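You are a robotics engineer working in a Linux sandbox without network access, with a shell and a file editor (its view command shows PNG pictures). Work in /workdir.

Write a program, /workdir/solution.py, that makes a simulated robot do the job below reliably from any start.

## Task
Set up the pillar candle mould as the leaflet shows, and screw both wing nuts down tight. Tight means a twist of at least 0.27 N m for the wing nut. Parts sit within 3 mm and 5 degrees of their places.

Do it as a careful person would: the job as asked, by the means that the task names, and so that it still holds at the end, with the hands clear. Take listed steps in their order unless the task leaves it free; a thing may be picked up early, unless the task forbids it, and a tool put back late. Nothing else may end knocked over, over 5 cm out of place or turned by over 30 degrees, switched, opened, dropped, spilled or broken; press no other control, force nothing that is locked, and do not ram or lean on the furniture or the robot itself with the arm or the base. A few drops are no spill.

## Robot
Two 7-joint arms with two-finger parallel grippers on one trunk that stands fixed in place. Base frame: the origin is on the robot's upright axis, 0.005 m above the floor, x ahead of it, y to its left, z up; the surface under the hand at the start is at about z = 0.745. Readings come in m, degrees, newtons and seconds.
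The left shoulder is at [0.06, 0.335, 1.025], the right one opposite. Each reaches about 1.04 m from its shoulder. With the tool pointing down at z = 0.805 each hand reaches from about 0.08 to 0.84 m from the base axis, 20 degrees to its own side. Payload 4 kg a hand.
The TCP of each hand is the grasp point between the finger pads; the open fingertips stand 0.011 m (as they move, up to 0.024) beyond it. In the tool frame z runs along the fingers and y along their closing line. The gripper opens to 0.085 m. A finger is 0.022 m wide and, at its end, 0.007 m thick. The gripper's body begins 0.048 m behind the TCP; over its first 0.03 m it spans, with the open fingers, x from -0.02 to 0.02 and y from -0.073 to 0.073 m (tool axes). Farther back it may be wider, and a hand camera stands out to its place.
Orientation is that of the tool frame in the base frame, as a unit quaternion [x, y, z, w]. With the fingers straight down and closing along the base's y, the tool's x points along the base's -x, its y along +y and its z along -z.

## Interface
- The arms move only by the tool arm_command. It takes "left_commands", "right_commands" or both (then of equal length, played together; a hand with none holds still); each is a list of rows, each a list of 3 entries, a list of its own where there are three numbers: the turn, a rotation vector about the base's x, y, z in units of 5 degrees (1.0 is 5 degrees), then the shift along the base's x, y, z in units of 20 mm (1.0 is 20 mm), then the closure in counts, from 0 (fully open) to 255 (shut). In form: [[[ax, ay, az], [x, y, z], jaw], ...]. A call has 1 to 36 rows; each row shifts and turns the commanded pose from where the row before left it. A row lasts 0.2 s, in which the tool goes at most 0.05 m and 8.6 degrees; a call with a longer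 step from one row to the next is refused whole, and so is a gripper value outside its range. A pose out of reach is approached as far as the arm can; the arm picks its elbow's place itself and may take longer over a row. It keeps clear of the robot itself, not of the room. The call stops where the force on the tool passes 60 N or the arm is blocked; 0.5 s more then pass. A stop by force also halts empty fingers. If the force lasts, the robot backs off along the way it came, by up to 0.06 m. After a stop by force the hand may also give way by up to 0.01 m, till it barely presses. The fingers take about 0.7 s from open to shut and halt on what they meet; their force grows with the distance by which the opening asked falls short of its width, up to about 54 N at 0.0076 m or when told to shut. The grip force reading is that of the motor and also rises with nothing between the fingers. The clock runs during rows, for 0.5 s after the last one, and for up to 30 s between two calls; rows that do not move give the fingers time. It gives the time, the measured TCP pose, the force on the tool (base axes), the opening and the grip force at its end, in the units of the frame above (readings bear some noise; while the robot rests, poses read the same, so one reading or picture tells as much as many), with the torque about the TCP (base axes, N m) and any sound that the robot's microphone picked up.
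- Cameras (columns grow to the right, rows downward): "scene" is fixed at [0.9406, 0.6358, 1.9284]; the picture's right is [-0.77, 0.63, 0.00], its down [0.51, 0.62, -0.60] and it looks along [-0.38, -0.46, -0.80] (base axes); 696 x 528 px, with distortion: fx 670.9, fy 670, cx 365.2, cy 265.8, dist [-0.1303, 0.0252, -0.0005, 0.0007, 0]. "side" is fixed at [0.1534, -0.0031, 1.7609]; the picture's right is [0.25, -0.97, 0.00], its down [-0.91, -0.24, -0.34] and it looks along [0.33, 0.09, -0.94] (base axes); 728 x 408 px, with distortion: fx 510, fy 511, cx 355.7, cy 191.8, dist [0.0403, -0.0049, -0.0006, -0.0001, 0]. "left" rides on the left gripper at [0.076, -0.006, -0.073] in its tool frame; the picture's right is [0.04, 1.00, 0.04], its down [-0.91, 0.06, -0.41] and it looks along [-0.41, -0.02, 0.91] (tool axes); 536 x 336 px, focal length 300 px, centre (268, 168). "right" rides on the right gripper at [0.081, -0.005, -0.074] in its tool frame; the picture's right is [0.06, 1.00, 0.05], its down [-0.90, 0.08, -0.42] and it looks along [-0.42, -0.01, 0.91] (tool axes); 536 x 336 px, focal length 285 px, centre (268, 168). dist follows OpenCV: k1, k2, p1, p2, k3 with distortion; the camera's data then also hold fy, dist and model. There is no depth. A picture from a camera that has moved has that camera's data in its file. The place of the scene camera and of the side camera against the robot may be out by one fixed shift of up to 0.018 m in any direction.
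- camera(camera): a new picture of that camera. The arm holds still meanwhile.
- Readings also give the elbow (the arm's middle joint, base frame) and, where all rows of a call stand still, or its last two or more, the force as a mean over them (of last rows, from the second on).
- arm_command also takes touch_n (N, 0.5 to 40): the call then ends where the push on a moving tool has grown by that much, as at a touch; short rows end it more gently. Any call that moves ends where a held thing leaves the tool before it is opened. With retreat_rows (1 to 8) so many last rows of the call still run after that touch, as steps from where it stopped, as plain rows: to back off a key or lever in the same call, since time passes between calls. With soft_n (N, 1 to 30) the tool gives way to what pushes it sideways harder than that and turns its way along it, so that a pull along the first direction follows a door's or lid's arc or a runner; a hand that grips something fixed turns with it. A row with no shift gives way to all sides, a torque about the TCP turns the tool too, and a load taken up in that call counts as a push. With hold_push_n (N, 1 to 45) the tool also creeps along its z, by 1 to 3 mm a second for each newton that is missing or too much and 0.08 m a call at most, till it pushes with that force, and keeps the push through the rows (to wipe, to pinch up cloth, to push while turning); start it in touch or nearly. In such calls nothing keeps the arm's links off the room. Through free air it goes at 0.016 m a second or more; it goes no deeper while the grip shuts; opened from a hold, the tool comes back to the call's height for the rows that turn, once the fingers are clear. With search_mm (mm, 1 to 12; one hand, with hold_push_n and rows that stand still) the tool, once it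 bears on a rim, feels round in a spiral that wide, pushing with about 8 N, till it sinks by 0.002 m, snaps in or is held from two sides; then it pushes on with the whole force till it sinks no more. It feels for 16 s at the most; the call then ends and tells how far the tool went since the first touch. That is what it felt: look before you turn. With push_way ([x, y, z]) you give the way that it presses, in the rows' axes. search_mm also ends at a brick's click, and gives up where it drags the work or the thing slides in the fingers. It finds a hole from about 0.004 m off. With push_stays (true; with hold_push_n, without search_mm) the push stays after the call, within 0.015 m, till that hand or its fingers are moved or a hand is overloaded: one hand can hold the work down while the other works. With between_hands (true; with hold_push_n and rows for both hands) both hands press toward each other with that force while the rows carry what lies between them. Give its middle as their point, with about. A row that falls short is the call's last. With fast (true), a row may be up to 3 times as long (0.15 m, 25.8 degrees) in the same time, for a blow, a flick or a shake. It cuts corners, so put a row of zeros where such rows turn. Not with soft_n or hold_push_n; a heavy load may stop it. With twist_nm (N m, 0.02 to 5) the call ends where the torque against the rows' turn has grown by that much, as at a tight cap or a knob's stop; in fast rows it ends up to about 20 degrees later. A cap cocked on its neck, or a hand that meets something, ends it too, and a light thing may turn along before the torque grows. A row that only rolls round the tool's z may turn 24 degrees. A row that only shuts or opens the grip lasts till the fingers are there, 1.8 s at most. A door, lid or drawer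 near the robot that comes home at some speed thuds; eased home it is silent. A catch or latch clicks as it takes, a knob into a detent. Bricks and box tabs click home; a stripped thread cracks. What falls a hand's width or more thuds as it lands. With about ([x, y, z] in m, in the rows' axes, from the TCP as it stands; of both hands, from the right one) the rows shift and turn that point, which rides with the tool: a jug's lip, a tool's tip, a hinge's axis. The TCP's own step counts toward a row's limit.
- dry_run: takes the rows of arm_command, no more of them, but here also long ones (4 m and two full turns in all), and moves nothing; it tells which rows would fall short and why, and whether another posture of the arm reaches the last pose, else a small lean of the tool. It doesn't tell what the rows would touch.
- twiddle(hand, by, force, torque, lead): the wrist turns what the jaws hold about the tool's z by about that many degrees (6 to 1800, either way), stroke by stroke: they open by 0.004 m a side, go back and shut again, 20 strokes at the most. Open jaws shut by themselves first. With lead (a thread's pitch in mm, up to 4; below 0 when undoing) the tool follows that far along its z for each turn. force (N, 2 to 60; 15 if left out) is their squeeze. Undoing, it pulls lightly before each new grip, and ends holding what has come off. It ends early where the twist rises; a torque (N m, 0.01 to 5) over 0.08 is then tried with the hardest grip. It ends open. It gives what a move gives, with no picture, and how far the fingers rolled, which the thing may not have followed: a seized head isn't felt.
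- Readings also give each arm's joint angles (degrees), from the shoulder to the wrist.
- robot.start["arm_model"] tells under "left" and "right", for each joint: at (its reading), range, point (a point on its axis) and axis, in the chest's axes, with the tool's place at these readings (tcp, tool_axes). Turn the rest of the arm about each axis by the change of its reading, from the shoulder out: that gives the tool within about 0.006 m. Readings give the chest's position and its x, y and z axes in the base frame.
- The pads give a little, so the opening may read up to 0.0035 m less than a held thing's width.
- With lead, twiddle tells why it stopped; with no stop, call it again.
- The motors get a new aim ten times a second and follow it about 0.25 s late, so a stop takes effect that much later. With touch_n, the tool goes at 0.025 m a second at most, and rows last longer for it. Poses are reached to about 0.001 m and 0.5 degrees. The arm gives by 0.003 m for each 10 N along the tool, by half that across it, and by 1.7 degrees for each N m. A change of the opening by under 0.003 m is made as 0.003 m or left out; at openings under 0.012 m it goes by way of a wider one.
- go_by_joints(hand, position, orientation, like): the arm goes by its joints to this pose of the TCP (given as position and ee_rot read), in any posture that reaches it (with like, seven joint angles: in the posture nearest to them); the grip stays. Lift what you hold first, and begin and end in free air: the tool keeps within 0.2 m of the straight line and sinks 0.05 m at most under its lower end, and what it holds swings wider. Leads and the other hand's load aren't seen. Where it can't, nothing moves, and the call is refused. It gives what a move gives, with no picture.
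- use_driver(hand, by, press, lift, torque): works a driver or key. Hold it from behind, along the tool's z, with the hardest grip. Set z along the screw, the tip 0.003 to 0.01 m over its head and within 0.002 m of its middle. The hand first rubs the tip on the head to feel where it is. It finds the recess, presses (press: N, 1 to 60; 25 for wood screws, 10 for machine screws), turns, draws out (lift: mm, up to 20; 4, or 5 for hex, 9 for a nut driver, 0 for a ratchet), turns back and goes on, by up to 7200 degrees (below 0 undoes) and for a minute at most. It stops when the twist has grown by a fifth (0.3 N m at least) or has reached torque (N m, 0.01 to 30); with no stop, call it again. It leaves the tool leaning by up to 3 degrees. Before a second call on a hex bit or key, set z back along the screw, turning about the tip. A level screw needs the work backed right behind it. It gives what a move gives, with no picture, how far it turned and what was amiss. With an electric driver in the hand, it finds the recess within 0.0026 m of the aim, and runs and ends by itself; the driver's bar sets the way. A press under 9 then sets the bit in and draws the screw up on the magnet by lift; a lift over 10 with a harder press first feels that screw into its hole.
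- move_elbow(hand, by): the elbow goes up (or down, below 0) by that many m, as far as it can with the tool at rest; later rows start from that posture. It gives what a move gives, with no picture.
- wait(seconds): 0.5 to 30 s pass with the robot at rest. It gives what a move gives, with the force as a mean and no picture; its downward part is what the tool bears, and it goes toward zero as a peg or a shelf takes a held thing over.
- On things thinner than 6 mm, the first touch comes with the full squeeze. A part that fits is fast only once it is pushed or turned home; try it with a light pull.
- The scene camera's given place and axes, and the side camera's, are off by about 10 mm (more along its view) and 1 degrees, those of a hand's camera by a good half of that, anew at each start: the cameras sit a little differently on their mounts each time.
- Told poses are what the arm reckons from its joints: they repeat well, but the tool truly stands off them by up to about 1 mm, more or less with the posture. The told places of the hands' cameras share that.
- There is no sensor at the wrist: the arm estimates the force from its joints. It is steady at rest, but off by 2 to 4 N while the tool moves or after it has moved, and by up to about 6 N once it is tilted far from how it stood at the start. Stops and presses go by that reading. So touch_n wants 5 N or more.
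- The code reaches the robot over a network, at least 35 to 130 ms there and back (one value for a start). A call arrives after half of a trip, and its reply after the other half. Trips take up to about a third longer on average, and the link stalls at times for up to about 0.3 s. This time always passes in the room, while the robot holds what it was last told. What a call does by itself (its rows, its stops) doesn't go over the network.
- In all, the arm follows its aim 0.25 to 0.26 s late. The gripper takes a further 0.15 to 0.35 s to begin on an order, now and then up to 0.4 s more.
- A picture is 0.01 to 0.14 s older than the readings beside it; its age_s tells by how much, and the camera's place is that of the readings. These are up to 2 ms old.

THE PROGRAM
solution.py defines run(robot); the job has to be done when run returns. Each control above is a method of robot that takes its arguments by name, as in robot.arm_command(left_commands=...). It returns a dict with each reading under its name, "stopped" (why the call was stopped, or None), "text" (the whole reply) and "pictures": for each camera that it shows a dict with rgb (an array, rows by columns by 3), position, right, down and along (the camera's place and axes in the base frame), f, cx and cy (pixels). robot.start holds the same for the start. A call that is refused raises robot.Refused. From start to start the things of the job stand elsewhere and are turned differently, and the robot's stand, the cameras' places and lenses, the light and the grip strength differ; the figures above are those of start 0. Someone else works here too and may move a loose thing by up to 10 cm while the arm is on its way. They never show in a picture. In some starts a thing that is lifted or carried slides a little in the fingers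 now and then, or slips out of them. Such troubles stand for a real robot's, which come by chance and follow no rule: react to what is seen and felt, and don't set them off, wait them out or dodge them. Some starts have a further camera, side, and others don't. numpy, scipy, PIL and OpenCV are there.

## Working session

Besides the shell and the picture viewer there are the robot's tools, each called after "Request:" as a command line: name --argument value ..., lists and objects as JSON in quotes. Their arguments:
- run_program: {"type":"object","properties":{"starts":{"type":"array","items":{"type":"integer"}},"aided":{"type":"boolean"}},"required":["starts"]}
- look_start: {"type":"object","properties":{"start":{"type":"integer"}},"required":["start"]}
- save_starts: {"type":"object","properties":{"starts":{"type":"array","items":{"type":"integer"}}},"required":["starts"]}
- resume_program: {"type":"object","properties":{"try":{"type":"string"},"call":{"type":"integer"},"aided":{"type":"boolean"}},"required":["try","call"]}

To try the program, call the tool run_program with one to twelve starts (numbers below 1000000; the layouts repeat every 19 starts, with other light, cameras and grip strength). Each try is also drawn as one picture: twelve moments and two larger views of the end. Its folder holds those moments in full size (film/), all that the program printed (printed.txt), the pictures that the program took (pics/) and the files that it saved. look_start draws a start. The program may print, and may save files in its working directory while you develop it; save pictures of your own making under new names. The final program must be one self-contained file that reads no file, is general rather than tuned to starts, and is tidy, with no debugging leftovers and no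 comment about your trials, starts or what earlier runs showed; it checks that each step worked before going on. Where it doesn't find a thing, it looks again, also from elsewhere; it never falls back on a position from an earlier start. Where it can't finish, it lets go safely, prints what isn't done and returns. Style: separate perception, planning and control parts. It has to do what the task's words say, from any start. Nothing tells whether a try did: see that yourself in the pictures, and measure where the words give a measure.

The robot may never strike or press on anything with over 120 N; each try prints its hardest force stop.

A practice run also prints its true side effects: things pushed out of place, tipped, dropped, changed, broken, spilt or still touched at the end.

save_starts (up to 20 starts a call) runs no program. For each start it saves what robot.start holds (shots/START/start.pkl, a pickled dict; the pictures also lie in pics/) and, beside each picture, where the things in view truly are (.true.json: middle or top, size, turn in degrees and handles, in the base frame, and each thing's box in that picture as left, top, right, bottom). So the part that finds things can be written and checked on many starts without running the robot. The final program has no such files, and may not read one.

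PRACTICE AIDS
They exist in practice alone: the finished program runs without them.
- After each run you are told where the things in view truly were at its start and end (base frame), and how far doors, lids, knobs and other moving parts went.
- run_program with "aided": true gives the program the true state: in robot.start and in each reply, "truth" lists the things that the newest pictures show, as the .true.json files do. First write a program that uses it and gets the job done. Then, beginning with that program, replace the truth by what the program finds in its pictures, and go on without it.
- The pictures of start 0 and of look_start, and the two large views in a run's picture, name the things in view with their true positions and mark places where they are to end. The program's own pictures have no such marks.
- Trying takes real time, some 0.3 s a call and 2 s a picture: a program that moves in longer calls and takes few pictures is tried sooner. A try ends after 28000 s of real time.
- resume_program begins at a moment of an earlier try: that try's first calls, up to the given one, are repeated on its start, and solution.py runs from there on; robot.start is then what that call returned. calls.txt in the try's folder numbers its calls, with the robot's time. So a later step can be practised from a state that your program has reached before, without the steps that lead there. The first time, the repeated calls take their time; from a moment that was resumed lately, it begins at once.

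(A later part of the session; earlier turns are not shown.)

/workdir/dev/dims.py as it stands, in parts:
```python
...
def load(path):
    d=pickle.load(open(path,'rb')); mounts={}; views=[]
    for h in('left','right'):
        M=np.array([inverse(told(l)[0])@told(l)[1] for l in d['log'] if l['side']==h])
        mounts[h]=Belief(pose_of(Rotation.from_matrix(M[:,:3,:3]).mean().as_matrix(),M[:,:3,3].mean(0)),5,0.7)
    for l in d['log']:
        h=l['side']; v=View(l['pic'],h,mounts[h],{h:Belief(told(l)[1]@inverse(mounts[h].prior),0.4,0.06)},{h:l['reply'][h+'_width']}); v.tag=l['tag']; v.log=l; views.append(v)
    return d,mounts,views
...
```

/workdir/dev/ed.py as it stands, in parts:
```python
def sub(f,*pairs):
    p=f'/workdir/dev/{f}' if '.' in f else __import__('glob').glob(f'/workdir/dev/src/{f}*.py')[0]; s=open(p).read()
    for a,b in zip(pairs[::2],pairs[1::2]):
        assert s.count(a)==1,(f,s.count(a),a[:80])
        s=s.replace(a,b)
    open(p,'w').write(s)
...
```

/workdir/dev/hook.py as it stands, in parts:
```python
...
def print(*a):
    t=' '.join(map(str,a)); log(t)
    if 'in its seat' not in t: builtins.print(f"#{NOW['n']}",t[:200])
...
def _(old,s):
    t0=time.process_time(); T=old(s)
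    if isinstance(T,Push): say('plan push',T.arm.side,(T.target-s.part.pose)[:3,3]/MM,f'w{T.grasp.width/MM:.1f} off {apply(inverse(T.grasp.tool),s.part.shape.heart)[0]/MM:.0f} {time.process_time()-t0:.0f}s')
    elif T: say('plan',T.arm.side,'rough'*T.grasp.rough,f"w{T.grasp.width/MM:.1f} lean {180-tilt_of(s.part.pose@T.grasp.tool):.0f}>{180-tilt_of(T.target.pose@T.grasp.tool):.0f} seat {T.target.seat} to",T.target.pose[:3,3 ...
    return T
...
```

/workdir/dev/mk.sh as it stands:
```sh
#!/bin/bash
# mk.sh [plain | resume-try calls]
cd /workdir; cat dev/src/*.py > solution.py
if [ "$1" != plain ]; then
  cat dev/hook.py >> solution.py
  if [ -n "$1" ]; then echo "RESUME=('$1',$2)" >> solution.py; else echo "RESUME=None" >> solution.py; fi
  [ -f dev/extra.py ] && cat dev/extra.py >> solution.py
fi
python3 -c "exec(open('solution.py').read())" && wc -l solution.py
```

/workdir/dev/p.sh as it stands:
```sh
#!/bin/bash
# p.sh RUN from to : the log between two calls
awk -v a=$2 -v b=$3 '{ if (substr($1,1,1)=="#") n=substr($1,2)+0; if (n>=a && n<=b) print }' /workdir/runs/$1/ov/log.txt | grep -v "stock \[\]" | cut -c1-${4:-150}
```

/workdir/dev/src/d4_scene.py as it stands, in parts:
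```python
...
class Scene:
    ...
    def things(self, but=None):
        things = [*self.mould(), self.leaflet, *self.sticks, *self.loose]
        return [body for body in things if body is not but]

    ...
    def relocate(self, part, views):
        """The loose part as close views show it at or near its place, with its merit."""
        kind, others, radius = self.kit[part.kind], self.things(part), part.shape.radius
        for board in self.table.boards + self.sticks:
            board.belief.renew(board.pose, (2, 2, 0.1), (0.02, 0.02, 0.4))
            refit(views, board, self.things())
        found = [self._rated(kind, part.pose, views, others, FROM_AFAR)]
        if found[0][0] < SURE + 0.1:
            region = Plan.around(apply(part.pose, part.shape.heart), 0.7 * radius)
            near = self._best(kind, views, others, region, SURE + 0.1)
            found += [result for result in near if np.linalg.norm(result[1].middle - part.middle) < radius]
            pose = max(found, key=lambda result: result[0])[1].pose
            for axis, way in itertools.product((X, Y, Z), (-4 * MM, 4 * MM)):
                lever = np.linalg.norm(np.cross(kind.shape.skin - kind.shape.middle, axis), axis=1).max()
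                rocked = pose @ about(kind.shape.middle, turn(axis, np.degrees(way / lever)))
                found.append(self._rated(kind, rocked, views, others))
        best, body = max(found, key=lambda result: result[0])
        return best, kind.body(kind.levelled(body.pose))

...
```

```bash
cd /workdir; cat > /tmp/s.py <<'E'
import pickle,sys,numpy as np
np.set_printoptions(precision=1,suppress=True,linewidth=250)
for run,ns in (('040_start37',(136,252,623)),('040_start102',(508,527,738,802,821))):
    d=pickle.load(open(f'/workdir/runs/{run}/tape.pkl','rb'))
    for n in ns:
        name,k,r=d['rec'][n-1]
        h='left' if 'left_commands' in k else 'right'
        print(run,n,h,r['stopped'][:200],np.array(r[h+'_ft_force']),np.array(r[h+'_position'])*1e3, np.sum([row[1] for row in k[h+'_commands']],axis=0)*20)
E
python3 /tmp/s.py; for r in 040_start37 040_start102 040_start118 040_start94; do echo $r; grep -E "touch push|plan push|relocate" runs/$r/ov/log.txt | awk '/plan push/{p=$0;next} p&&/touch/{p=p" "$0;next} p{print p, "=>", $0; p=""}' | sed -E 's/[0-9]+s //g; s/plan push //; s/relocate nut//' | cut -c1-170; done
```

```text
040_start37 136 right stopped in row 13 (right hand): the force on the tool changed by as much as was asked; the commanded pose now lies on the row's line, as far along as the tool got [-0.3 -0.1  0.6] [ 617.4 -484.2  777.2] [ 61.2 -35.3   0. ]
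040_start37 252 left stopped in row 13 (left hand): the force on the tool changed by as much as was asked; the commanded pose now lies on the row's line, as far along as the tool got [-0.4 -0.3  1.2] [ 477.  -144.7  775.9] [-63.8  28.7   0. ]
040_start37 623 right stopped in row 14 (right hand): the force on the tool changed by as much as was asked; the commanded pose now lies on the row's line, as far along as the tool got [-0.6  1.5  0.1] [ 528.8 -150.2  777. ] [-66.1  21.4   0. ]
040_start102 508 right stopped in row 12 (right hand): the force on the tool changed by as much as was asked; the commanded pose now lies on the row's line, as far along as the tool got [ 0.9 -1.   3.6] [ 502.9 -541.   774.9] [-68.6 -14.3   0. ]
040_start102 527 right stopped in row 9 (right hand): the force on the tool changed by as much as was asked; the commanded pose now lies on the row's line, as far along as the tool got [0.7 0.7 1. ] [ 478.1 -538.1  775.2] [-68.5 -14.7   0. ]
040_start102 738 right stopped in row 14 (right hand): the force on the tool changed by as much as was asked; the commanded pose now lies on the row's line, as far along as the tool got [-1.6 -2.   0.2] [ 705.8 -532.8  774. ] [69.3 -7.4  0. ]
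040_start102 802 right stopped in row 12 (right hand): the force on the tool changed by as much as was asked; the commanded pose now lies on the row's line, as far along as the tool got [ 0.6 -0.8 -0.1] [ 533.2 -200.4  774.2] [-63.8  28.4   0. ]
040_start102 821 right stopped in row 5 (right hand): the force on the tool changed by as much as was asked; the commanded pose now lies on the row's line, as far along as the tool got [ 0.8 -0.5 -0.8] [ 533.4 -203.3  774. ] [-26.9  30.    0. ]
040_start37
#87 right [-66.6 -21.6 0.] w29.7 off -7 => #105  0.26 2 moved [0.8 9. 0.6] err [-9.5 -9.7 0.8] t100/97
#128 right [60.6 -35. 0.] w28.7 off 7 #136 touch push [-13.9 7.6 1.] => #147  0.73 2 moved [-9.9 6.7 -1.6] err [0.2 0.2 0.3] t113/114
#172 left [66.6 21.6 0.] w32.9 off 0 => #194  0.75 2 moved [-10.9 14. -1.9] err [0.5 1.1 -0.] t113/114
#194 left [34.6 20. 0.] w26.9 off 0 => #214  0.76 2 moved [-1.2 -4.5 0.7] err [0.6 0.2 -0.3] t97/97
#241 left [-63.9 28.5 0.] w22.8 off 7 #252 touch push [14.1 -7.2 -0.1] => #264  0.71 2 moved [2.3 -12.5 -0.9] err [0.4 0.4 -0.3] t97/97
#264 left [-32.4 23.5 0.] w34.0 off 3 => #288  0.77 2 moved [4.3 3.8 0.2] err [0.4 0.7 0.9] t114/114
#313 left [66.6 21.6 0.] w30.2 off 7 => #337  0.25 2 moved [-10. -10.6 3.4] err [12.8 4.5 2.2] t9/97
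#385 left [63.9 28.5 0.] w28.2 off 3 => #406  0.74 2 moved [-4.7 2.7 -0.1] err [0.2 0.6 -0.5] t98/97
#434 right [28.5 -63.9 0.] w24.0 off -3 => #452  0.71 2 moved [0.2 3.1 -0.2] err [0.2 0.5 0.3] t97/97
#479 left [68.5 14.6 0.] w25.1 off 7 => #502  0.74 2 moved [-2.7 0.5 -2.1] err [0.1 0.9 0.4] t98/97
#502 left [29.7 26.8 0.] w29.5 off 0 => #525  0.73 2 moved [-4.8 1.1 1.8] err [-0.3 0.6 -0.8] t98/97
#554 right [-63.9 28.5 0.] w27.8 off -7 => #574  0.26 2 moved [9. -16.8 0.8] err [-7.6 6.7 0.9] t171/97
#613 right [-66.6 21.6 0.] w22.2 off -7 #623 touch push [7.4 -3.2 0.8] => #634  0.75 2 moved [2.4 -12.1 -2.8] err [0.1 0.9 0.1] t97/97
#634 left [-63.9 28.5 0.] w35.3 off 3 => #658  0.79 2 moved [14.2 11.6 -0.8] err [0.6 0.7 -0.3] t97/97
#690 left [66.6 21.6 0.] w21.1 off 7 => #714  0.27 2 moved [-1. -11.3 -1.3] err [10.7 8.6 -0.4] t117/97
040_start102
#64 right [-63.9 28.5 0.] w28.8 off 3 => #85  0.78 2 moved [12. -8.2 -2.4] err [-0.2 0.4 -0.3] t97/97
#117 right [-36.5 16.3 0.] w24.3 off -3 => #135  0.68 2 moved [2.6 0.5 0.1] err [0.2 -0.4 0.3] t97/97
#166 right [-63.9 28.5 0.] w22.7 off -3 => #184  0.77 2 moved [1.3 -0.7 -0.3] err [-0.2 -0. 0.3] t97/97
#217 right [-63.9 28.5 0.] w26.9 off -7 => #235  0.67 2 moved [6.8 -16.8 -1.7] err [-0.7 0.4 0.1] t96/97
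#235 left [32.4 23.5 0.] w23.3 off -0 => #259  0.77 2 moved [-4.7 -11.1 0.7] err [-0.1 -0.1 0.4] t97/97
#286 right [-63.9 -28.5 0.] w24.1 off -3 => #305  0.77 2 moved [2.2 -0.6 -2.1] err [-0.2 0.6 -0.3] t96/97
#332 right [-66.6 21.6 0.] w27.4 off -3 => #350  0.71 2 moved [3.6 0.9 -2.1] err [-0. -0.5 -0.1] t97/97
#384 right [-56.6 41.1 0.] w25.9 off 0 => #402  0.79 2 moved [3.3 -1. -0.3] err [-0.1 0.1 -0.4] t97/97
#434 right [-63.9 28.5 0.] w22.7 off -7 => #452  0.24 2 moved [1.8 -17.3 2.4] err [-12.9 5.1 3.1] t87/97
#498 right [-68.5 -14.6 0.] w26.8 off -3 #508 touch push [24. 4.2 1.5] => #519  0.68 2 moved [10.3 7. -2.] err [-0.3 0. 0.5] t91/91
#519 right [-68.5 -14.6 0.] w21.1 off 0 #527 touch push [34.8 7.6 1.] => #538  0.72 2 moved [5.9 -0.6 -3.1] err [-0.9 0.4 -0.2] t97/97
#538 right [-34.6 -20. 0.] w24.6 off 0 => #556  0.76 2 moved [13.2 -1.4 0.4] err [-0.1 0.2 -0.] t97/97
#581 right [-60.6 35. 0.] w27.5 off 7 => #601  0.26 2 moved [2.3 -18.9 1.8] err [-8.3 5.7 1.8] t17/97
#645 right [-29.7 -26.8 0.] w37.6 off -0 => #664  0.74 2 moved [9. -1.4 -1.4] err [-0.4 -0.2 0.5] t113/114
#689 right [-66.6 -21.6 0.] w25.4 off 0 => #707  0.70 2 moved [1.9 1.7 -0.2] err [0.2 0.2 0.3] t96/97
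#730 right [69.6 -7.3 0.] w33.4 off 0 #738 touch push [-8. 1.3 0.8] => #749  0.69 2 moved [-14.6 0.4 -0.8] err [0. -0.3 0.1] t97/97
#749 right [-16.3 -36.5 0.] w33.2 off -0 => #769  0.78 2 moved [3.2 0.1 -0.8] err [-0.9 0.1 0.5] t113/114
#794 right [-63.9 28.5 0.] w25.3 off 3 #802 touch push [18.5 -9. 0.5] => #813  0.83 2 moved [9.3 -7.6 -0.9] err [-0.4 0.3 0.9] t114/114
#813 right [-26.8 29.7 0.] w29.0 off 0 #821 touch push [18.9 -21. 0.7] => #832  0.70 2 moved [5.5 -4.6 -1.3] err [-0.8 -0.5 0.3] t113/114
#859 right [-66.6 -21.6 0.] w34.1 off -3 => #877  0.74 2 moved [3.4 -2.5 -3.1] err [0.1 -0.3 0.5] t113/114
040_start118
#98 left [69.6 7.3 0.] w30.2 off -0 => #123  0.69 2 moved [-3. 3.3 3.] err [-0.2 -0.2 0.8] t98/97
#150 right [-52. 46.8 0.] w33.4 off -7 => #171  0.73 2 moved [3.7 2.8 -1.9] err [0.9 -0.3 1.] t97/97
#199 left [70. 0. 0.] w38.0 off 7 => #217  0.75 2 moved [-0.8 -0.7 0.8] err [0.4 -0.4 0.6] t97/97
#244 left [68.5 14.6 0.] w25.7 off 7 => #266  0.74 2 moved [-1.5 -5.5 -0.5] err [0.4 -0.3 0.4] t97/97
#347 left [70. 0. 0.] w31.1 off 7 => #368  0.76 2 moved [-7.6 -1. -3.5] err [-0.2 0.4 -0.3] t114/114
#368 right [-26.8 29.7 0.] w39.6 off -0 => #388  0.80 2 moved [6.9 1.7 0.1] err [1.3 -0.5 0.7] t114/114
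#413 right [52. -46.8 0.] w31.6 off 3 => #431  0.72 2 moved [1. 7.6 0.4] err [-0.2 -1.1 1.4] t97/97
#458 right [56.6 -41.1 0.] w27.8 off 3 => #477  0.72 2 moved [-3.3 0.5 -0.] err [0.1 -0.6 1.1] t97/97
#500 right [-26.8 29.7 0.] w31.3 off -3 => #520  0.75 2 moved [2.2 0.9 -0.8] err [0.5 -0.8 0.1] t113/114
#548 left [69.6 7.3 0.] w35.0 off 7 => #566  0.74 2 moved [-3.9 4.6 0.3] err [0.4 -0.5 0.2] t97/97
#596 left [69.6 7.3 0.] w35.0 off 0 => #614  0.77 2 moved [-5.4 7.6 -0.4] err [0.2 0.1 0.3] t97/97
#641 left [69.6 7.3 0.] w28.6 off 3 => #659  0.71 2 moved [-14.7 -9.2 -0.8] err [-0.1 0.5 0.] t96/97
#659 left [38. 12.4 0.] w35.3 off -0 => #680  0.79 2 moved [-3.1 3. 0.] err [0.1 -0.5 -0.1] t97/97
#707 left [69.6 7.3 0.] w26.1 off 3 => #725  0.74 2 moved [-1.9 -1.4 -0.5] err [0.3 -0.7 0.1] t97/97
#754 left [38. 12.4 0.] w24.5 off 3 => #775  0.76 2 moved [-8.5 -5.3 -1.4] err [0.3 -0.1 0.3] t97/97
#775 right [-23.5 32.4 0.] w34.6 off 0 => #795  0.80 2 moved [3.2 1.3 0.7] err [1.3 -0.3 1.4] t97/97
#823 right [-56.6 41.1 0.] w27.4 off -3 => #843  0.80 2 moved [3. 0.2 -1.4] err [0.5 -0.9 0.8] t97/97
#870 left [68.5 14.6 0.] w28.4 off 7 => #891  0.80 2 moved [-3.3 -6.9 -0.1] err [-0.2 -0.1 0.3] t98/97
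040_start94
#87 left [-63.9 28.5 0.] w22.4 off 7 #99 touch push [36.4 -16.7 1.] => #112  0.70 2 moved [10. -5. -3.9] err [0.5 -0.3 -0.2] t113/114
#112 left [66.6 21.6 0.] w30.5 off -0 => #135  0.82 2 moved [-0.4 0.8 2.] err [0.2 -0.2 1.3] t114/114
#163 right [66.6 21.6 0.] w35.1 off -3 => #183  0.74 2 moved [-3.4 2.6 0.4] err [0.8 0.1 0.4] t114/114
#210 left [66.6 21.6 0.] w24.3 off 3 => #235  0.74 2 moved [-3.3 -0.1 -0.1] err [-0. -0.2 -0.9] t100/97
#329 right [-66.6 21.6 0.] w26.6 off -7 #339 touch push [17. -5.9 0.5] => #349  0.63 2 moved [3.1 -8.6 -0.7] err [0.5 0.3 -0.4] t96/97
#349 left [63.9 28.5 0.] w24.5 off 3 => #371  0.84 2 moved [-7. -13.3 -0.9] err [0.8 -0.1 0.4] t97/97
#398 right [-66.6 21.6 0.] w28.5 off -7 #406 touch push [17.9 -6.7 1.] => #417  0.68 2 moved [0.1 -9.6 -1.9] err [0.6 -0.2 -0.2] t113/114
#417 right [66.6 21.6 0.] w23.0 off 0 #427 touch push [-47.1 -15.4 0.7] => #438  0.67 2 moved [-4.5 -1.4 -1.2] err [0.4 0.6 -0.4] t114/114
#438 right [-32.4 23.5 0.] w32.9 off -3 => #460  0.69 2 moved [3.4 1.5 -0.4] err [0.6 0.6 -0.1] t113/114
#487 right [63.9 -28.5 0.] w29.7 off 3 => #506  0.77 2 moved [-12.8 3.8 -1.7] err [1.6 0.5 -0.2] t97/97
#532 left [34.6 20. 0.] w27.4 off 3 #543 touch push [-1.6 -0.9 1.3] => #554  0.75 2 moved [-9.7 -5.6 -1.] err [0.6 -0.4 0.8] t114/114
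#583 left [68.5 14.6 0.] w23.1 off 7 #595 touch push [-4.7 -1.1 0.4] => #608  0.59 2 moved [-2.4 -7.2 -2.7] err [0.4 0.2 -0.4] t98/97
#608 left [63.9 28.5 0.] w31.1 off 3 => #629  0.77 2 moved [-6.3 5. 0.6] err [0.6 -0. 0.3] t97/97
#656 right [66.6 21.6 0.] w24.6 off -3 #666 touch push [-27.4 -9.2 -0.4] => #676  0.74 2 moved [-7.2 -6. -2.2] err [0.7 0.7 0.] t113/114
#676 right [-32.4 23.5 0.] w31.0 off -3 => #698  0.65 2 moved [1.8 -0.5 -0.5] err [0.3 0.2 -0.1] t113/114
#725 left [-63.9 28.5 0.] w29.5 off 3 => #750  0.72 2 moved [4.9 3. 1.4] err [0.2 -0.1 -0.6] t96/97
#781 right [-34.6 20. 0.] w23.0 off 0 => #801  0.74 2 moved [1.3 -1.7 0.5] err [1.1 0. -0.4] t97/97
#833 right [-63.9 28.5 0.] w22.9 off -3 => #851  0.76 2 moved [2.4 0.1 -0.6] err [0.3 0.7 -0.3] t97/97
#883 left [66.6 21.6 0.] w22.4 off 7 #894 touch push [-19.8 -6.5 0.5] => #908  0.62 2 moved [-2.2 -10.7 -2.6] err [-0.1 0.6 -0.4] t97/97
```

```bash
cd /workdir; cat dev/smoke.py; cat dev/ed.py; cat > /tmp/e.py <<'E'
from ed import *
sub('d4','''        kind, others, radius = self.kit[part.kind], self.things(part), part.shape.radius
''','''        kind, others, radius = self.kit[part.kind], self.things(part), max(part.shape.radius, 0.04)
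''')
E
cd dev; PYTHONPATH=. python3 /tmp/e.py; cd ..; grep -n "max(part.shape.radius, 0.04)" dev/src/d4_scene.py; dev/mk.sh; cat dev/src/d3_find.py | sed -n 1,110p
```

```text
"""smoke.py RUN: plays a try's replies to the current solution.py until they diverge"""
import sys,os,pickle,shutil
sys.modules['sol']=type(sys)('sol'); G=sys.modules['sol'].__dict__
exec(compile(open('/workdir/solution.py').read(),'/workdir/solution.py','exec'),G)
d=pickle.load(open('/workdir/runs/'+sys.argv[1]+'/tape.pkl','rb'))
class End(BaseException): pass
class Dummy:
    class Refused(Exception): pass
    start=d['start']
    def __getattr__(s,n): raise End
shutil.rmtree('/tmp/ov',ignore_errors=True); G['OUT']='/tmp/ov'; G['End']=End; os.makedirs('/tmp/ov')
if len(sys.argv)>2: exec(open(sys.argv[2]).read(),G)
try: G['plain_run'](G['Tape'](Dummy(),d['rec'],d['start']))
except (End,AssertionError) as e: print('end',G['NOW']['n'],e)
def sub(f,*pairs):
    p=f'/workdir/dev/{f}' if '.' in f else __import__('glob').glob(f'/workdir/dev/src/{f}*.py')[0]; s=open(p).read()
    for a,b in zip(pairs[::2],pairs[1::2]):
        assert s.count(a)==1,(f,s.count(a),a[:80])
        s=s.replace(a,b)
    open(p,'w').write(s)
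def cut(f,start,end,new):
    """replaces from the start text up to (not including) the end text; end None = end of file"""
    p=f'/workdir/dev/{f}' if '.' in f else __import__('glob').glob(f'/workdir/dev/src/{f}*.py')[0]; s=open(p).read()
    assert s.count(start)==1,(f,s.count(start),start)
    i=s.index(start); j=len(s) if end is None else s.index(end,i+1)
    open(p,'w').write(s[:i]+new+s[j:])
99:        kind, others, radius = self.kit[part.kind], self.things(part), max(part.shape.radius, 0.04)
2587 solution.py
LEVEL = (0.03, 0.03, 30)


def scan(views, model, poses, reach, step, others=()):
    """Slides the model over the level about each pose; gives the support and place for each, best first."""
    offsets = lattice(reach, step) @ np.eye(2, 3)
    support, counts = np.zeros((len(poses), len(offsets))), np.full(len(poses), 8)
    for view in views:
        eye, lens, free = view.pose[:3, 3], view.lens, unknown_pixels(view, tuple(others), 0)
        slides = (lens @ offsets.T).astype(np.float32)[..., None]
        for i, pose in enumerate(poses):
            points, tangents = model.shape.sketch_from((eye - pose[:3, 3]) @ pose[:3, :3])
            rays, leads = lens @ (apply(pose, points) - eye).T, lens @ pose[:3, :3] @ tangents.T
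            pixels = rays[:2] / np.maximum(rays[2], MM)
            along = leads[:2] - pixels * leads[2]
            shown = view.frames(pixels.T) & (np.hypot(*along) > 0.3 * view.focal)
            shown[shown] = free[pixels[1, shown].astype(int), pixels[0, shown].astype(int)]
            u, v, depth = rays[:, None, shown].astype(np.float32) + slides
            support[i] += edge_support(view, u / depth, v / depth, np.c_[-along[1], along[0]][shown])
            counts[i] += shown.sum()
    results = [(row.max() / count, shift(offsets[row.argmax()]) @ pose)
               for row, count, pose in zip(support, counts, poses)]
    return sorted(results, key=lambda result: -result[0])


@lru_cache(maxsize=24)
def unknown_pixels(view, known, margin):
    return ~view.silhouette(known, margin) & ~view.silhouette([view.fingers], 6)


def find_base(views, height):
    """The mould's base, roughly, as the blue patch that its edges fit best."""
    model, found = Body("base", base_shape(), None), []
    for view in views:
        blue = cv2.morphologyEx(seen_as("blue", [view], height).astype(np.uint8), cv2.MORPH_CLOSE, disc(8))
        _, _, sizes, middles = cv2.connectedComponentsWithStats(cv2.morphologyEx(blue, cv2.MORPH_OPEN, disc(15)))
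        for middle in middles[1:][sizes[1:, cv2.CC_STAT_AREA] * Plan.STEP ** 2 > 0.008]:
            place = np.r_[Plan.places(middle[::-1]), height]
            poses = [shift(place + (place - view.pose[:3, 3]) * farther) @ turn(Z, yaw)
                     for farther in (0, 0.06) for yaw in range(0, 180, 4)]
            base = model.at(scan([view], model, poses, 0.036, 0.003)[0][1], 50, LEVEL)
            fit([(view, base)], [base.belief], reaches=(5, 3, 2))
            found.append((agreement([view], base), base))
    merit, base = max(found, key=lambda pair: pair[0], default=(0, None))
    return base if merit > 0.45 else None


def calibrate(views, base, pads=False):
    """Fits the cameras' mounts and the base's pose and size to all views; gives the factor of the size."""
    views = [view for view in views if len(view.outline(base)[0]) > 100]
    free = [base.belief, *{view.mount: None for view in views}]
    sightings = [(view, base) for view in views]
    growth = fit(sightings, free, reaches=(40, 20, 10, 6, 4), sized=base)
    sightings += [(view, view.fingers) for view in views if pads]
    return growth * fit(sightings, free + [view.stance for view in views], reaches=(7, 5, 3, 2, 2), sized=base)


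def find_fixture(views, model, poses, reach, step, others):
    """A thing that stands level within reach of one of the poses, and how well the pictures bear it out."""
    body = model.at(scan(views, model, poses, reach, step, others)[0][1], (50, 50, 0.5), LEVEL)
    fit([(view, body) for view in views], [body.belief], others, reaches=(6, 4, 3, 2))
    return body, agreement(views, body, others)


def find_leaflet(views, base):
    poses = [shift(base.pose[:3, 3] + [ahead, aside, 0]) @ turn(Z, yaw)
             for ahead in (0.14, 0.26) for aside in (-0.12, 0, 0.12) for yaw in np.arange(-15, 15.1, 1.5)]
    return find_fixture(views, Body("leaflet", leaflet_shape(), None), poses, 0.061, 0.004, [base])


def find_sticks(views, board, others):
    sides, found = np.ptp(board.shape.bounds, axis=0)[:2] / MM, []
    for quarter in range(4):
        model = Body("sticks", sticks_shape(*np.roll(sides, quarter)), None)
        found.append(find_fixture(views, model, [board.pose @ turn(Z, 90 * quarter)], 6.1 * MM, MM, others))
    return max(found, key=lambda result: result[1])


def plain_pixels(view, area, leeway):
    """The pixels whose colour is like most of those in the area."""
    colours = tints(view)[area][::5]
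    if len(colours) < 30:
        return area
    usual = abs(colours - np.median(colours, axis=0)) < [0.08, 0.08, 0.3]
    colours = colours[usual.all(axis=1)] if usual.all(axis=1).sum() > 10 else colours
    off = tints(view) - colours.mean(axis=0)
    return (off @ np.linalg.inv(np.cov(colours.T) + np.diag(leeway) ** 2) * off).sum(axis=2) < 16


@lru_cache(maxsize=12)
def oddities(view, table):
    """The pixels over the table that have neither its colour nor that of a board in their place."""
    clear = ~view.silhouette([view.fingers], 6)
    odd = clear & table.seen_in(view)
    bare = odd & ~view.silhouette(table.boards, 4)
    odd &= ~plain_pixels(view, bare & materials(view)["table"], (0.01, 0.01, 0.07))
    for board in table.boards:
        whole = view.silhouette([board], 4)
        inner = cv2.erode(whole.astype(np.uint8), disc(12)) > 0
        odd &= ~(whole & plain_pixels(view, inner & clear, (0.012, 0.012, 0.06)))
    return cv2.morphologyEx(odd.astype(np.uint8), cv2.MORPH_OPEN, disc(1)) > 0


def unexplained(views, table, above, known):
    """The cells of the plan over which, so far above the table, most views show something unknown."""
    odd, seen = np.zeros(Plan.SIZE), np.zeros(Plan.SIZE)
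    for view in views:
        unknown = unknown_pixels(view, tuple(known), 3)
        flat = Plan.laid_flat(view, oddities(view, table) & unknown, table.height + above).astype(np.uint8)
        near = cv2.dilate(cv2.morphologyEx(flat, cv2.MORPH_OPEN, disc(2)), disc((6 * MM + above / 2) / Plan.STEP)) > 0
```

```bash
cd /workdir; export OMP_NUM_THREADS=1 OPENBLAS_NUM_THREADS=1; time python3 dev/smoke.py 040_start37 | tail -3; grep -E "relocate|plan" /tmp/ov/log.txt | cut -c1-200
```

```text
scale 0.944 . push0 push1
end 108 tape diverges at 108: arm_command camera
#58 124s relocate nut 0.78 2 moved [-0.3 0.4 2.] err [0.1 0.4 0.5] t113/114
#58 124s plan right w36.8 lean 46>42 seat None to [550.3 -335.9 763.5] t26 3s
#87 180s relocate nut 0.67 2 moved [1.6 -6.1 -1.8] err [-0.1 1. -0.2] t97/97
#87 180s plan push right [-66.6 -21.6 0.] w29.7 off -7 1s
#105 208s relocate nut 0.67 2 moved [10.7 18.9 -0.5] err [0.4 0.3 -0.3] t96/97
#105 208s plan push right [63.9 -28.5 0.] w29.9 off 7 1s
real	0m32.032s
user	0m31.647s
sys	0m0.255s
```

```bash
cd /workdir; rm dev/extra.py; dev/mk.sh; tail -3 solution.py
```

```text
2540 solution.py
        say('cpu',time.process_time())
        if OUT=='ov': pickle.dump(dict(start=tape.start,rec=REC),open('tape.pkl','wb'))
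RESUME=None
```

Request:
run_program --starts '[118,37,42,94,102,109]' --aided true

```text
start 118: the program ran to its end; ended at 1046 s after 678 calls; force stops 0; side effects: none; picture: runs/041_start118/film.png
truly, at the start (base frame, m): mould base middle [0.464, -0.015, 0.824], turned -151.0 degrees; wick pin middle [0.542, 0.374, 0.829], turned -9.0 degrees; mould half middle [0.417, 0.239, 0.819], turned 13.0 degrees; mould half middle [0.432, 0.408, 0.819], turned 145.0 degrees; clamp band middle [0.441, -0.267, 0.78], turned 76.0 degrees; top bar middle [0.559, -0.299, 0.78], turned -157.0 degrees; wing nut middle [0.362, -0.29, 0.775], turned 82.0 degrees; wing nut middle [0.603, -0.342, 0.772], turned 21.0 degrees; mould clamp board middle [0.48, -0.267, 0.767], turned -105.0 degrees; mould half board middle [0.519, 0.282, 0.763], turned -94.0 degrees
truly, at the end (base frame, m): mould base middle [0.462, -0.018, 0.824], turned -152.0 degrees; wick pin middle [0.462, -0.017, 0.826], turned -57.0 degrees; mould half middle [0.475, -0.011, 0.821], turned 28.0 degrees; mould half middle [0.449, -0.024, 0.821], turned -152.0 degrees; clamp band middle [0.462, -0.017, 0.827], turned 28.0 degrees; top bar middle [0.462, -0.017, 0.877], turned -152.0 degrees; wing nut middle [0.518, 0.012, 0.893], turned -65.0 degrees; wing nut middle [0.406, -0.047, 0.893], turned 120.0 degrees; mould clamp board middle [0.48, -0.267, 0.767], turned -105.0 degrees
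#455 A wing nut is tight.
#674 A wing nut is tight.
#678 The mould is set up and both wing nuts are tight.

start 37: the program ran to its end; ended at 991 s after 620 calls; force stops 0; side effects: none; picture: runs/041_start37/film.png
truly, at the start (base frame, m): mould base middle [0.525, -0.014, 0.81], turned 53.0 degrees; wick pin middle [0.403, 0.179, 0.816], turned -38.0 degrees; mould half middle [0.438, 0.329, 0.807], turned 116.0 degrees; mould half middle [0.565, 0.189, 0.807], turned -168.0 degrees; clamp band middle [0.445, -0.448, 0.767], turned -23.0 degrees; top bar middle [0.645, -0.313, 0.774], turned -91.0 degrees; wing nut middle [0.521, -0.445, 0.757], turned -87.0 degrees; wing nut middle [0.549, -0.333, 0.766], turned -171.0 degrees; mould clamp board middle [0.559, -0.311, 0.759], turned -91.0 degrees; mould half board middle [0.5, 0.29, 0.754], turned -92.0 degrees; mould leaflet middle [0.815, -0.025, 0.881], turned -84.0 degrees
truly, at the end (base frame, m): mould base middle [0.525, -0.014, 0.81], turned 53.0 degrees; wick pin middle [0.525, -0.014, 0.812], turned -45.0 degrees; mould half middle [0.517, -0.024, 0.807], turned -127.0 degrees; mould half middle [0.533, -0.003, 0.807], turned 53.0 degrees; clamp band middle [0.525, -0.014, 0.813], turned 53.0 degrees; top bar middle [0.525, -0.014, 0.859], turned -127.0 degrees; wing nut middle [0.56, 0.033, 0.874], turned -96.0 degrees; wing nut middle [0.489, -0.061, 0.874], turned -98.0 degrees
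#408 A wing nut is tight.
#615 A wing nut is tight.
#620 The mould is set up and both wing nuts are tight.

start 42: the program ran to its end; ended at 1063 s after 705 calls; force stops 0; side effects: none; picture: runs/041_start42/film.png
truly, at the start (base frame, m): mould base middle [0.464, -0.015, 0.824], turned -151.0 degrees; wick pin middle [0.542, 0.374, 0.829], turned -9.0 degrees; mould half middle [0.417, 0.239, 0.819], turned 13.0 degrees; mould half middle [0.432, 0.408, 0.819], turned 145.0 degrees; clamp band middle [0.441, -0.267, 0.78], turned 76.0 degrees; top bar middle [0.559, -0.299, 0.78], turned -157.0 degrees; wing nut middle [0.362, -0.29, 0.775], turned 82.0 degrees; wing nut middle [0.605, -0.342, 0.77], turned 15.0 degrees; mould clamp board middle [0.48, -0.267, 0.767], turned -105.0 degrees; mould half board middle [0.519, 0.282, 0.763], turned -94.0 degrees
truly, at the end (base frame, m): mould base middle [0.464, -0.014, 0.824], turned -151.0 degrees; wick pin middle [0.464, -0.014, 0.826], turned -56.0 degrees; mould half middle [0.477, -0.007, 0.821], turned 29.0 degrees; mould half middle [0.452, -0.021, 0.821], turned -151.0 degrees; clamp band middle [0.465, -0.014, 0.827], turned 29.0 degrees; top bar middle [0.464, -0.015, 0.877], turned -151.0 degrees; wing nut middle [0.519, 0.017, 0.893], turned -60.0 degrees; wing nut middle [0.409, -0.046, 0.893], turned -62.0 degrees; mould clamp board middle [0.48, -0.267, 0.767], turned -105.0 degrees
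#453 A wing nut is tight.
#701 A wing nut is tight.
#705 The mould is set up and both wing nuts are tight.

start 94: the program ran to its end; ended at 1081 s after 742 calls; force stops 0; side effects: none; picture: runs/041_start94/film.png
truly, at the start (base frame, m): mould base middle [0.525, -0.014, 0.81], turned 53.0 degrees; wick pin middle [0.403, 0.179, 0.816], turned -38.0 degrees; mould half middle [0.438, 0.329, 0.807], turned 116.0 degrees; mould half middle [0.565, 0.189, 0.807], turned -168.0 degrees; clamp band middle [0.445, -0.448, 0.767], turned -23.0 degrees; top bar middle [0.645, -0.313, 0.774], turned -91.0 degrees; wing nut middle [0.52, -0.444, 0.757], turned -85.0 degrees; wing nut middle [0.549, -0.333, 0.766], turned -171.0 degrees; mould clamp board middle [0.559, -0.311, 0.759], turned -91.0 degrees; mould leaflet middle [0.815, -0.025, 0.881], turned -84.0 degrees; mould half board middle [0.5, 0.29, 0.754], turned -92.0 degrees
truly, at the end (base frame, m): mould base middle [0.525, -0.016, 0.81], turned 52.0 degrees; wick pin middle [0.525, -0.017, 0.812], turned -46.0 degrees; mould half middle [0.517, -0.027, 0.807], turned -128.0 degrees; mould half middle [0.533, -0.006, 0.807], turned 52.0 degrees; clamp band middle [0.525, -0.016, 0.813], turned 52.0 degrees; top bar middle [0.525, -0.016, 0.859], turned -128.0 degrees; wing nut middle [0.561, 0.03, 0.874], turned -94.0 degrees; wing nut middle [0.489, -0.062, 0.874], turned -101.0 degrees
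#177 Setback: the band is not where it was thought to be.
#468 A wing nut is tight.
#737 A wing nut is tight.
#742 The mould is set up and both wing nuts are tight.

start 102: the program ran to its end; ended at 1222 s after 796 calls; force stops 0; side effects: none; picture: runs/041_start102/film.png
truly, at the start (base frame, m): mould base middle [0.608, -0.101, 0.808], turned 161.0 degrees; wick pin middle [0.683, 0.164, 0.813], turned -101.0 degrees; mould half middle [0.531, 0.287, 0.804], turned -38.0 degrees; mould half middle [0.589, 0.037, 0.759], turned -172.0 degrees; clamp band middle [0.486, -0.426, 0.768], turned 35.0 degrees; top bar middle [0.626, -0.369, 0.771], turned -91.0 degrees; wing nut middle [0.596, -0.215, 0.752], turned 41.0 degrees; wing nut middle [0.4, -0.43, 0.754], turned 77.0 degrees; mould clamp board middle [0.549, -0.367, 0.756], turned -91.0 degrees; mould half board middle [0.603, 0.239, 0.751], turned -98.0 degrees
truly, at the end (base frame, m): mould base middle [0.592, -0.11, 0.808], turned 158.0 degrees; wick pin middle [0.592, -0.11, 0.809], turned -122.0 degrees; mould half middle [0.604, -0.115, 0.805], turned -22.0 degrees; mould half middle [0.58, -0.105, 0.805], turned 158.0 degrees; clamp band middle [0.592, -0.11, 0.81], turned -22.0 degrees; top bar middle [0.592, -0.11, 0.857], turned 158.0 degrees; wing nut middle [0.537, -0.088, 0.872], turned -113.0 degrees; wing nut middle [0.647, -0.132, 0.872], turned -123.0 degrees
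#552 A wing nut is tight.
#791 A wing nut is tight.
#796 The mould is set up and both wing nuts are tight.

start 109: the program ran to its end; ended at 1036 s after 677 calls; force stops 0; side effects: none; picture: runs/041_start109/film.png
truly, at the start (base frame, m): mould base middle [0.525, 0.068, 0.812], turned -46.0 degrees; wick pin middle [0.576, 0.431, 0.816], turned 77.0 degrees; mould half middle [0.677, 0.355, 0.807], turned 179.0 degrees; mould half middle [0.457, 0.396, 0.807], turned 154.0 degrees; clamp band middle [0.437, -0.279, 0.766], turned 35.0 degrees; top bar middle [0.637, -0.217, 0.768], turned -77.0 degrees; wing nut middle [0.447, -0.1, 0.751], turned -8.0 degrees; wing nut middle [0.604, -0.101, 0.761], turned -163.0 degrees; mould clamp board middle [0.554, -0.236, 0.754], turned -77.0 degrees; mould half board middle [0.555, 0.345, 0.75], turned -84.0 degrees; mould leaflet middle [0.828, 0.089, 0.877], turned -89.0 degrees
truly, at the end (base frame, m): mould base middle [0.524, 0.068, 0.812], turned -46.0 degrees; wick pin middle [0.524, 0.068, 0.813], turned 15.0 degrees; mould half middle [0.514, 0.078, 0.808], turned 134.0 degrees; mould half middle [0.534, 0.058, 0.808], turned -46.0 degrees; clamp band middle [0.524, 0.068, 0.814], turned 134.0 degrees; top bar middle [0.524, 0.067, 0.864], turned -46.0 degrees; wing nut middle [0.568, 0.022, 0.881], turned 123.0 degrees; wing nut middle [0.48, 0.114, 0.881], turned 123.0 degrees
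#174 Setback: the band is not where it was thought to be.
#470 A wing nut is tight.
#673 A wing nut is tight.
#677 The mould is set up and both wing nuts are tight.
```

```bash
cd /workdir; for s in 118 37 42 94 102 109; do echo == $s; grep -E "plan push|rough|touch|!!|REFUSED|GROPE" runs/041_start$s/ov/log.txt | cut -c1-170; done; echo; grep -E "mould True|plan" runs/041_start102/ov/log.txt | grep -v stroke | cut -c1-200
```

```text
== 118
#463 703s plan push right [16.3 -36.5 0.] w31.1 off -0 2s
== 37
#418 660s plan push right [66.6 -21.6 0.] w27.4 off 7 1s
== 42
#461 684s plan right rough w32.1 lean 3>3 seat None to [651.5 -382. 774.4] t117 7s
== 94
#477 694s plan push right [68.5 -14.6 0.] w26.4 off 7 1s
#498 728s plan push right [63.9 -28.5 0.] w27.5 off 3 2s
== 102
#310 490s plan push right [-63.9 28.5 0.] w28.8 off 3 2s
#318 511s touch push [22.6 -10.3 1.]
#331 530s plan push right [-36.5 16.3 0.] w23.2 off 0 1s
#340 547s touch push [12.6 -6.8 -0.4]
#561 880s plan right rough w36.3 lean 1>1 seat None to [459.8 -429.8 765.4] t90 5s
== 109
#263 391s plan push left [56.6 41.1 0.] w34.9 off 7 1s
#285 432s plan push right [-34.6 20. 0.] w26.4 off 0 2s

#61 121s plan left w3.8 lean 0>0 seat 0 to [607.8 -100.8 753.5] t0 0s
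#77 142s mould True 0.77 [-0.2 -0. -0.2] 0.0 err [0.1 0.2 -0.3]
#89 156s seat True pin 0.85 [0.4 0. 0.4] err [-0.3 0.2 1.3] t0/0 mould True 0.78 [-0.1 0.1 0.3] -0.1 err [0.1 0.1 -0.1]
#95 163s plan left w47.6 lean 0>0 seat 1 to [608.4 -101. 757.5] t0 0s
#113 193s mould True 0.73 [-0.1 0.1 0.] 0.1 err [0.2 -0.1 -0.]
#128 210s seat True half 0.82 [-0.4 0.2 0.1] err [-0.3 0. -0.] t0/0 mould True 0.75 [0.1 -0.2 -0.2] -0.1 err [0.2 0.1 -0.2] pin 0.73
#136 223s plan right w47.6 lean 1>0 seat None to [589.8 249.2 757.4] t90 2s
#167 274s plan left w47.6 lean 38>53 seat None to [572.7 196.5 757.4] t0 1s
#199 324s plan left w47.6 lean 0>0 seat 0 to [607.8 -100.8 757.3] t0 0s
#217 355s mould True 0.71 [-0.1 0. 0.4] 0.1 err [0.3 0. 0.2]
#230 370s seat True half 0.86 [0.1 -0. 0.1] err [0.2 0.3 0.2] t0/0 mould True 0.76 [-0. 0.1 -0.2] -0.1 err [0.3 -0.1 0.] pin 0.77 half 0.85
#238 384s plan right w54.5 lean 0>0 seat 0 to [608.3 -101.1 800.2] t0 1s
#254 410s mould True 0.75 [0.5 -0.1 0.] -0.1 err [-0.2 0.2 0.]
#268 430s seat True band 0.88 [0.3 -0.3 -0.2] err [-0.4 -0.5 0.4] t0/0 mould True 0.78 [-0. 0. -0.1] 0.1 err [-0.2 0.1 -0.1] pin 0.72 half 0.77 half 0.84
#276 440s plan right w19.0 lean 0>0 seat 0 to [607.8 -100.9 852.7] t0 0s
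#292 468s mould True 0.69 [0. -0.2 -0.1] -0.1 err [-0.2 0.3 -0.2]
#304 483s seat True bar 0.83 [0.5 0. 0.] err [-0.8 0.4 0.3] t0/0 mould True 0.68 [0.1 0.1 -0.1] 0.0 err [-0.3 0.2 -0.2] pin 0.52 half 0.77 half 0.82 band 0.74
#310 490s plan push right [-63.9 28.5 0.] w28.8 off 3 2s
#331 530s plan push right [-36.5 16.3 0.] w23.2 off 0 1s
#350 558s plan right w37.1 lean 31>57 seat None to [514. -289.7 761.] t26 4s
#385 620s plan right w37.1 lean 0>0 seat 0 to [551.8 -81.7 868.7] t0 0s
#403 650s mould True 0.72 [-0.2 -0.1 0.3] 0.1 err [-0. 0.3 0.]
#561 880s plan right rough w36.3 lean 1>1 seat None to [459.8 -429.8 765.4] t90 5s
#587 918s plan right w37.1 lean 0>0 seat 1 to [660.1 -119.3 868.7] t0 0s
#603 943s mould True 0.70 [0.8 2.5 -0.5] -1.3 err [-0.3 0.1 -0.7]
```

```bash
cd /workdir; grep -E "stroke" runs/041_start102/ov/log.txt | cut -c1-250; dev/p.sh 041_start42 455 500 | cut -c1-200;  dev/p.sh 041_start102 553 590 | cut -c1-200
```

```text
#414 668s stroke 0>90 w3.3>3.3 sunk 0.4 nut 0.74 [-0.1 0.1 0.8] gap 7.5 err [0.2 0.3 0.5] mould True 0.73 [-0.1 -0. 0.3] -0.1 | 5/-.05 6/.09
#423 680s stroke -90>90 w3.3>3.3 sunk 0.6 nut 0.80 [-0.4 0.3 -0.1] gap 7.5 err [-0.1 -0.4 0.2] mould True 0.75 [0.3 -0.1 -0.3] 0.1 | 7/.03 5/.08
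#432 694s stroke -90>89 w3.3>3.3 sunk 0.5 nut 0.78 [0.2 -0.2 -0.2] gap 6.8 err [0.1 -0.6 0.4] mould True 0.75 [-0.3 -0. -0.2] 0.0 | 6/-.01 3/.11
#441 707s stroke -91>89 w3.3>3.3 sunk 0.6 nut 0.80 [-0.1 -0. 0.1] gap 6.2 err [-0. 0.4 1.] mould True 0.79 [0.1 -0. 0.1] 0.1 | 6/-.08 6/.04
#450 719s stroke -92>88 w3.3>3.3 sunk 0.9 nut 0.79 [-0.1 0.1 -0.1] gap 5.6 err [-0.1 0.5 0.2] mould True 0.75 [0.1 -0.1 -0.1] -0.0 | 6/.04 8/.07
#459 732s stroke -92>88 w3.3>3.3 sunk 0.6 nut 0.80 [-0.2 -0.2 0.1] gap 5.0 err [-0.4 0.3 0.7] mould True 0.77 [0.2 0.2 0.1] 0.0 | 6/.01 7/.12
#468 744s stroke -92>88 w3.3>3.3 sunk 0.4 nut 0.78 [-0.1 0.2 0.] gap 4.5 err [-0.4 0.5 0.1] mould True 0.78 [0.1 -0.2 -0.] 0.0 | 4/-.02 7/-.02
#477 758s stroke -93>87 w3.3>3.3 sunk 0.8 nut 0.77 [-0.1 -0.2 -0.1] gap 3.9 err [-0.5 0.3 0.5] mould True 0.79 [-0. 0.2 -0.1] 0.0 | 5/-.09 7/-.07
#486 770s stroke -93>86 w3.3>3.3 sunk 0.6 nut 0.78 [0. 0.1 -0.1] gap 3.3 err [-0.5 0.5 -0.2] mould True 0.78 [-0. -0.2 -0.1] 0.0 | 7/-.08 8/.08
#498 789s stroke -94>86 w3.3>3.7 sunk 1.9 nut 0.77 [-0.1 -0. 0.1] gap 2.6 err [-0.5 0.5 0.3] mould True 0.77 [0.1 -0. 0.2] -0.0 | 19/.05 27/.06 32/.05 31/.04 29/.11
#509 807s stroke -94>85 w3.3>3.7 sunk 1.1 nut 0.81 [-2.4 -2.1 -0.] gap 2.1 err [0.1 0.3 0.7] mould True 0.78 [1.6 1.6 -0.1] 1.1 | 21/.03 28/.00 31/.01 29/.00
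#520 825s stroke -95>85 w3.3>3.7 sunk 1.1 nut 0.80 [-1.4 -1.6 0.1] gap 1.5 err [-0.3 -0.2 0.1] mould True 0.75 [0.9 1. 0.1] 0.9 | 20/.13 28/.13 31/.12 28/.14
#531 844s stroke -95>85 w3.3>3.3 sunk 1.3 nut 0.78 [-1.3 -2.3 -0.1] gap 0.9 err [-0.6 -0.6 0.4] mould True 0.72 [0.6 1.5 -0.1] 1.1 | 21/-.02 29/-.03 32/-.04 31/.01
#550 868s stroke -95>-46 w3.3>3.7 sunk 1.2 nut 0.76 [-0.5 -0.6 0.] gap 0.3 err [-0.1 -0.2 -0.1] mould True 0.77 [0.2 0.4 -0.] 0.3 | 19/-.06 28/-.07 32/-.08 -2/-.10S 20/.03 28/.01 30/.05 30/.34 30/.45 30/.49 29/.64 29/.66
#614 962s stroke -1>90 w3.3>3.3 sunk 0.3 nut 0.67 [0.1 0.3 0.8] gap 8.2 err [0. -0.2 0.6] mould True 0.69 [0.4 0.4 0.4] 0.3 | 4/-.20 5/-.09
#624 977s stroke -90>90 w3.3>3.3 sunk 0.6 nut 0.77 [-0.4 0.3 0.1] gap 8.5 err [-0.3 0.1 0.4] mould True 0.66 [0.1 -0. -0.5] -0.3 | 4/.07 7/.07 12/-.05
#633 991s stroke -90>90 w3.3>3.3 sunk 0.7 nut 0.77 [0.4 -0.1 -0.] gap 7.8 err [0. -0. 0.7] mould True 0.67 [-0.4 0. 0.] -0.0 | 4/-.07 4/-.21
#643 1005s stroke -90>90 w3.3>3.3 sunk 0.6 nut 0.79 [-0.1 0.3 -0.1] gap 7.2 err [-0. 0.2 1.] mould True 0.67 [0.1 -0.2 -0.1] -0.0 | 3/-.03 6/-.03 8/.07
#653 1019s stroke -90>90 w3.3>3.3 sunk 0.6 nut 0.77 [0.3 -0.1 0.] gap 6.6 err [0.2 0.2 0.5] mould True 0.68 [-0.3 0. 0.1] 0.1 | 2/.07 6/.07 7/.22
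#673 1042s stroke -91>-13 w3.3>3.3 sunk 1.1 nut 0.79 [-0.2 -0.1 0.2] gap 6.0 err [0. 0.1 1.1] mould True 0.65 [0.2 0.2 0.2] -0.0 | 4/-.23 0/-.13S 18/-.11 25/-.11 30/-.12 33/-.11 34/-.12 33/.02 33/.01 31/.03 32/.01 33/.14 34/.12
#682 1052s stroke -13>90 w3.3>3.3 sunk 0.4 nut 0.75 [-1.8 -2. 0.2] gap 5.6 err [0.2 0.1 1.] mould True 0.72 [1.3 1.8 0.4] -0.6 | 4/-.04 8/.06
#701 1076s stroke -90>113 w3.3>3.7 sunk 1.3 nut 0.75 [-0.2 0.3 -0.2] gap 5.5 err [-0.1 0.4 0.5] mould True 0.67 [0.2 -0.5 -0.5] -0.4 | 6/-.06 -2/.25S 16/.25 24/.21 29/.21 30/.23 31/.16 33/.00 31/-.01 30/-.07 32/.00 31/-.03
#711 1089s stroke -66>90 w3.3>3.3 sunk 0.5 nut 0.78 [-1.3 -1.3 0.3] gap 4.7 err [-0.3 0.1 1.1] mould True 0.81 [0.9 1.1 0.4] -0.5 | 5/-.01 8/.00 7/.05
#721 1104s stroke -90>90 w3.3>3.3 sunk 0.5 nut 0.78 [0. 0.1 -0.4] gap 4.4 err [-0.3 0.2 0.2] mould True 0.69 [-0.1 -0.2 -0.5] -0.2 | 2/.03 8/.03 9/.10
#733 1123s stroke -91>90 w3.3>3.7 sunk 1.4 nut 0.78 [-0.3 -0.2 -0.] gap 3.7 err [-0.6 0. 0.6] mould True 0.66 [0.3 0.2 0.] -0.0 | 15/.06 24/.05 29/.07 31/.06 30/-.06
#745 1144s stroke -90>89 w3.3>3.3 sunk 1.8 nut 0.75 [-2.5 -1. 0.3] gap 3.1 err [-0.2 0. 1.3] mould True 0.69 [2.1 1.1 0.3] -0.5 | 17/-.05 25/-.08 29/-.03 32/-.03 30/.13
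#757 1166s stroke -90>90 w3.3>3.7 sunk 2.2 nut 0.76 [-1. -0.6 -0.2] gap 2.6 err [-0.2 0.5 0.4] mould True 0.69 [0.7 0.6 -0.3] -0.4 | 17/-.12 24/-.12 28/-.11 31/-.12 30/-.03
#769 1185s stroke -90>90 w3.3>3.7 sunk 1.7 nut 0.77 [-1.3 -1.1 -0.] gap 1.9 err [-0.4 0.4 0.8] mould True 0.67 [0.8 0.8 0.1] -0.6 | 17/-.07 26/-.04 29/-.04 32/-.05 31/.10
#789 1209s stroke -90>-39 w3.3>3.7 sunk 2.1 nut 0.72 [-2.3 -1.7 -0.1] gap 1.3 err [-0.7 0.7 0.2] mould True 0.68 [1.6 1.5 -0.] -0.9 | 17/.02 26/-.01 29/-.02 32/-.02 2/-.16S 18/-.04 28/-.27 32/-.22 35/-.16 32/.48 32/.47 34/.59 35/.65
#461 684s relocate nut 0.67 2 moved [1. -0.2 -0.6] err [0.5 -0.4 -0.7] t117/117
#461 684s plan right rough w32.1 lean 3>3 seat None to [651.5 -382. 774.4] t117 7s
#467 701s confirm True 0.74 [-0.1 0.1 0.5] err [0.4 -0.3 -0.2] t117/117
#472 707s pick w17.5 [0.3 0.6 -0.3]
#476 710s load nut 0.12 [0. 0. 0.] [0. 0. 0.] err [2.3 6.4 -0.4] t117/116
#478 713s feel True [-0.1 -0.3 8.2] f [0.6 -0.3 1.2]
#488 725s relocate nut 0.76 2 moved [-4.5 -6. -5.2] err [0.5 -0. 0.1] t98/97
#488 725s plan right w39.9 lean 30>42 seat None to [645.7 -395.5 760.4] t26 4s
#494 737s confirm True 0.82 [-0.4 -0.1 -0.1] err [0.1 -0.1 -0.1] t98/97
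#499 742s pick w40.0 [-0.4 -0.4 -0.5]
#561 880s relocate nut 0.61 2 moved [-0.2 0.4 -0.4] err [-0.9 0.4 0.8] t90/90
#561 880s plan right rough w36.3 lean 1>1 seat None to [459.8 -429.8 765.4] t90 5s
#566 894s confirm True 0.76 [-0.1 -0.3 0.1] err [-1. 0.1 0.9] t90/90
#571 900s pick w15.2 [0.6 0.8 1.4]
#574 902s load nut 0.26 [-0.3 -1. -5.3] [0. 0.7 -1.7] err [-5. 3.6 -6.3] t90/113
#577 907s feel True [0.5 -0.1 8.5] f [-0.8 -0.2 0.6]
#587 918s relocate nut 0.61 2 moved [-26.2 13.9 2.8] err [-0.2 -0.1 0.2] t0/0
#587 918s plan right w37.1 lean 0>0 seat 1 to [660.1 -119.3 868.7] t0 0s
```

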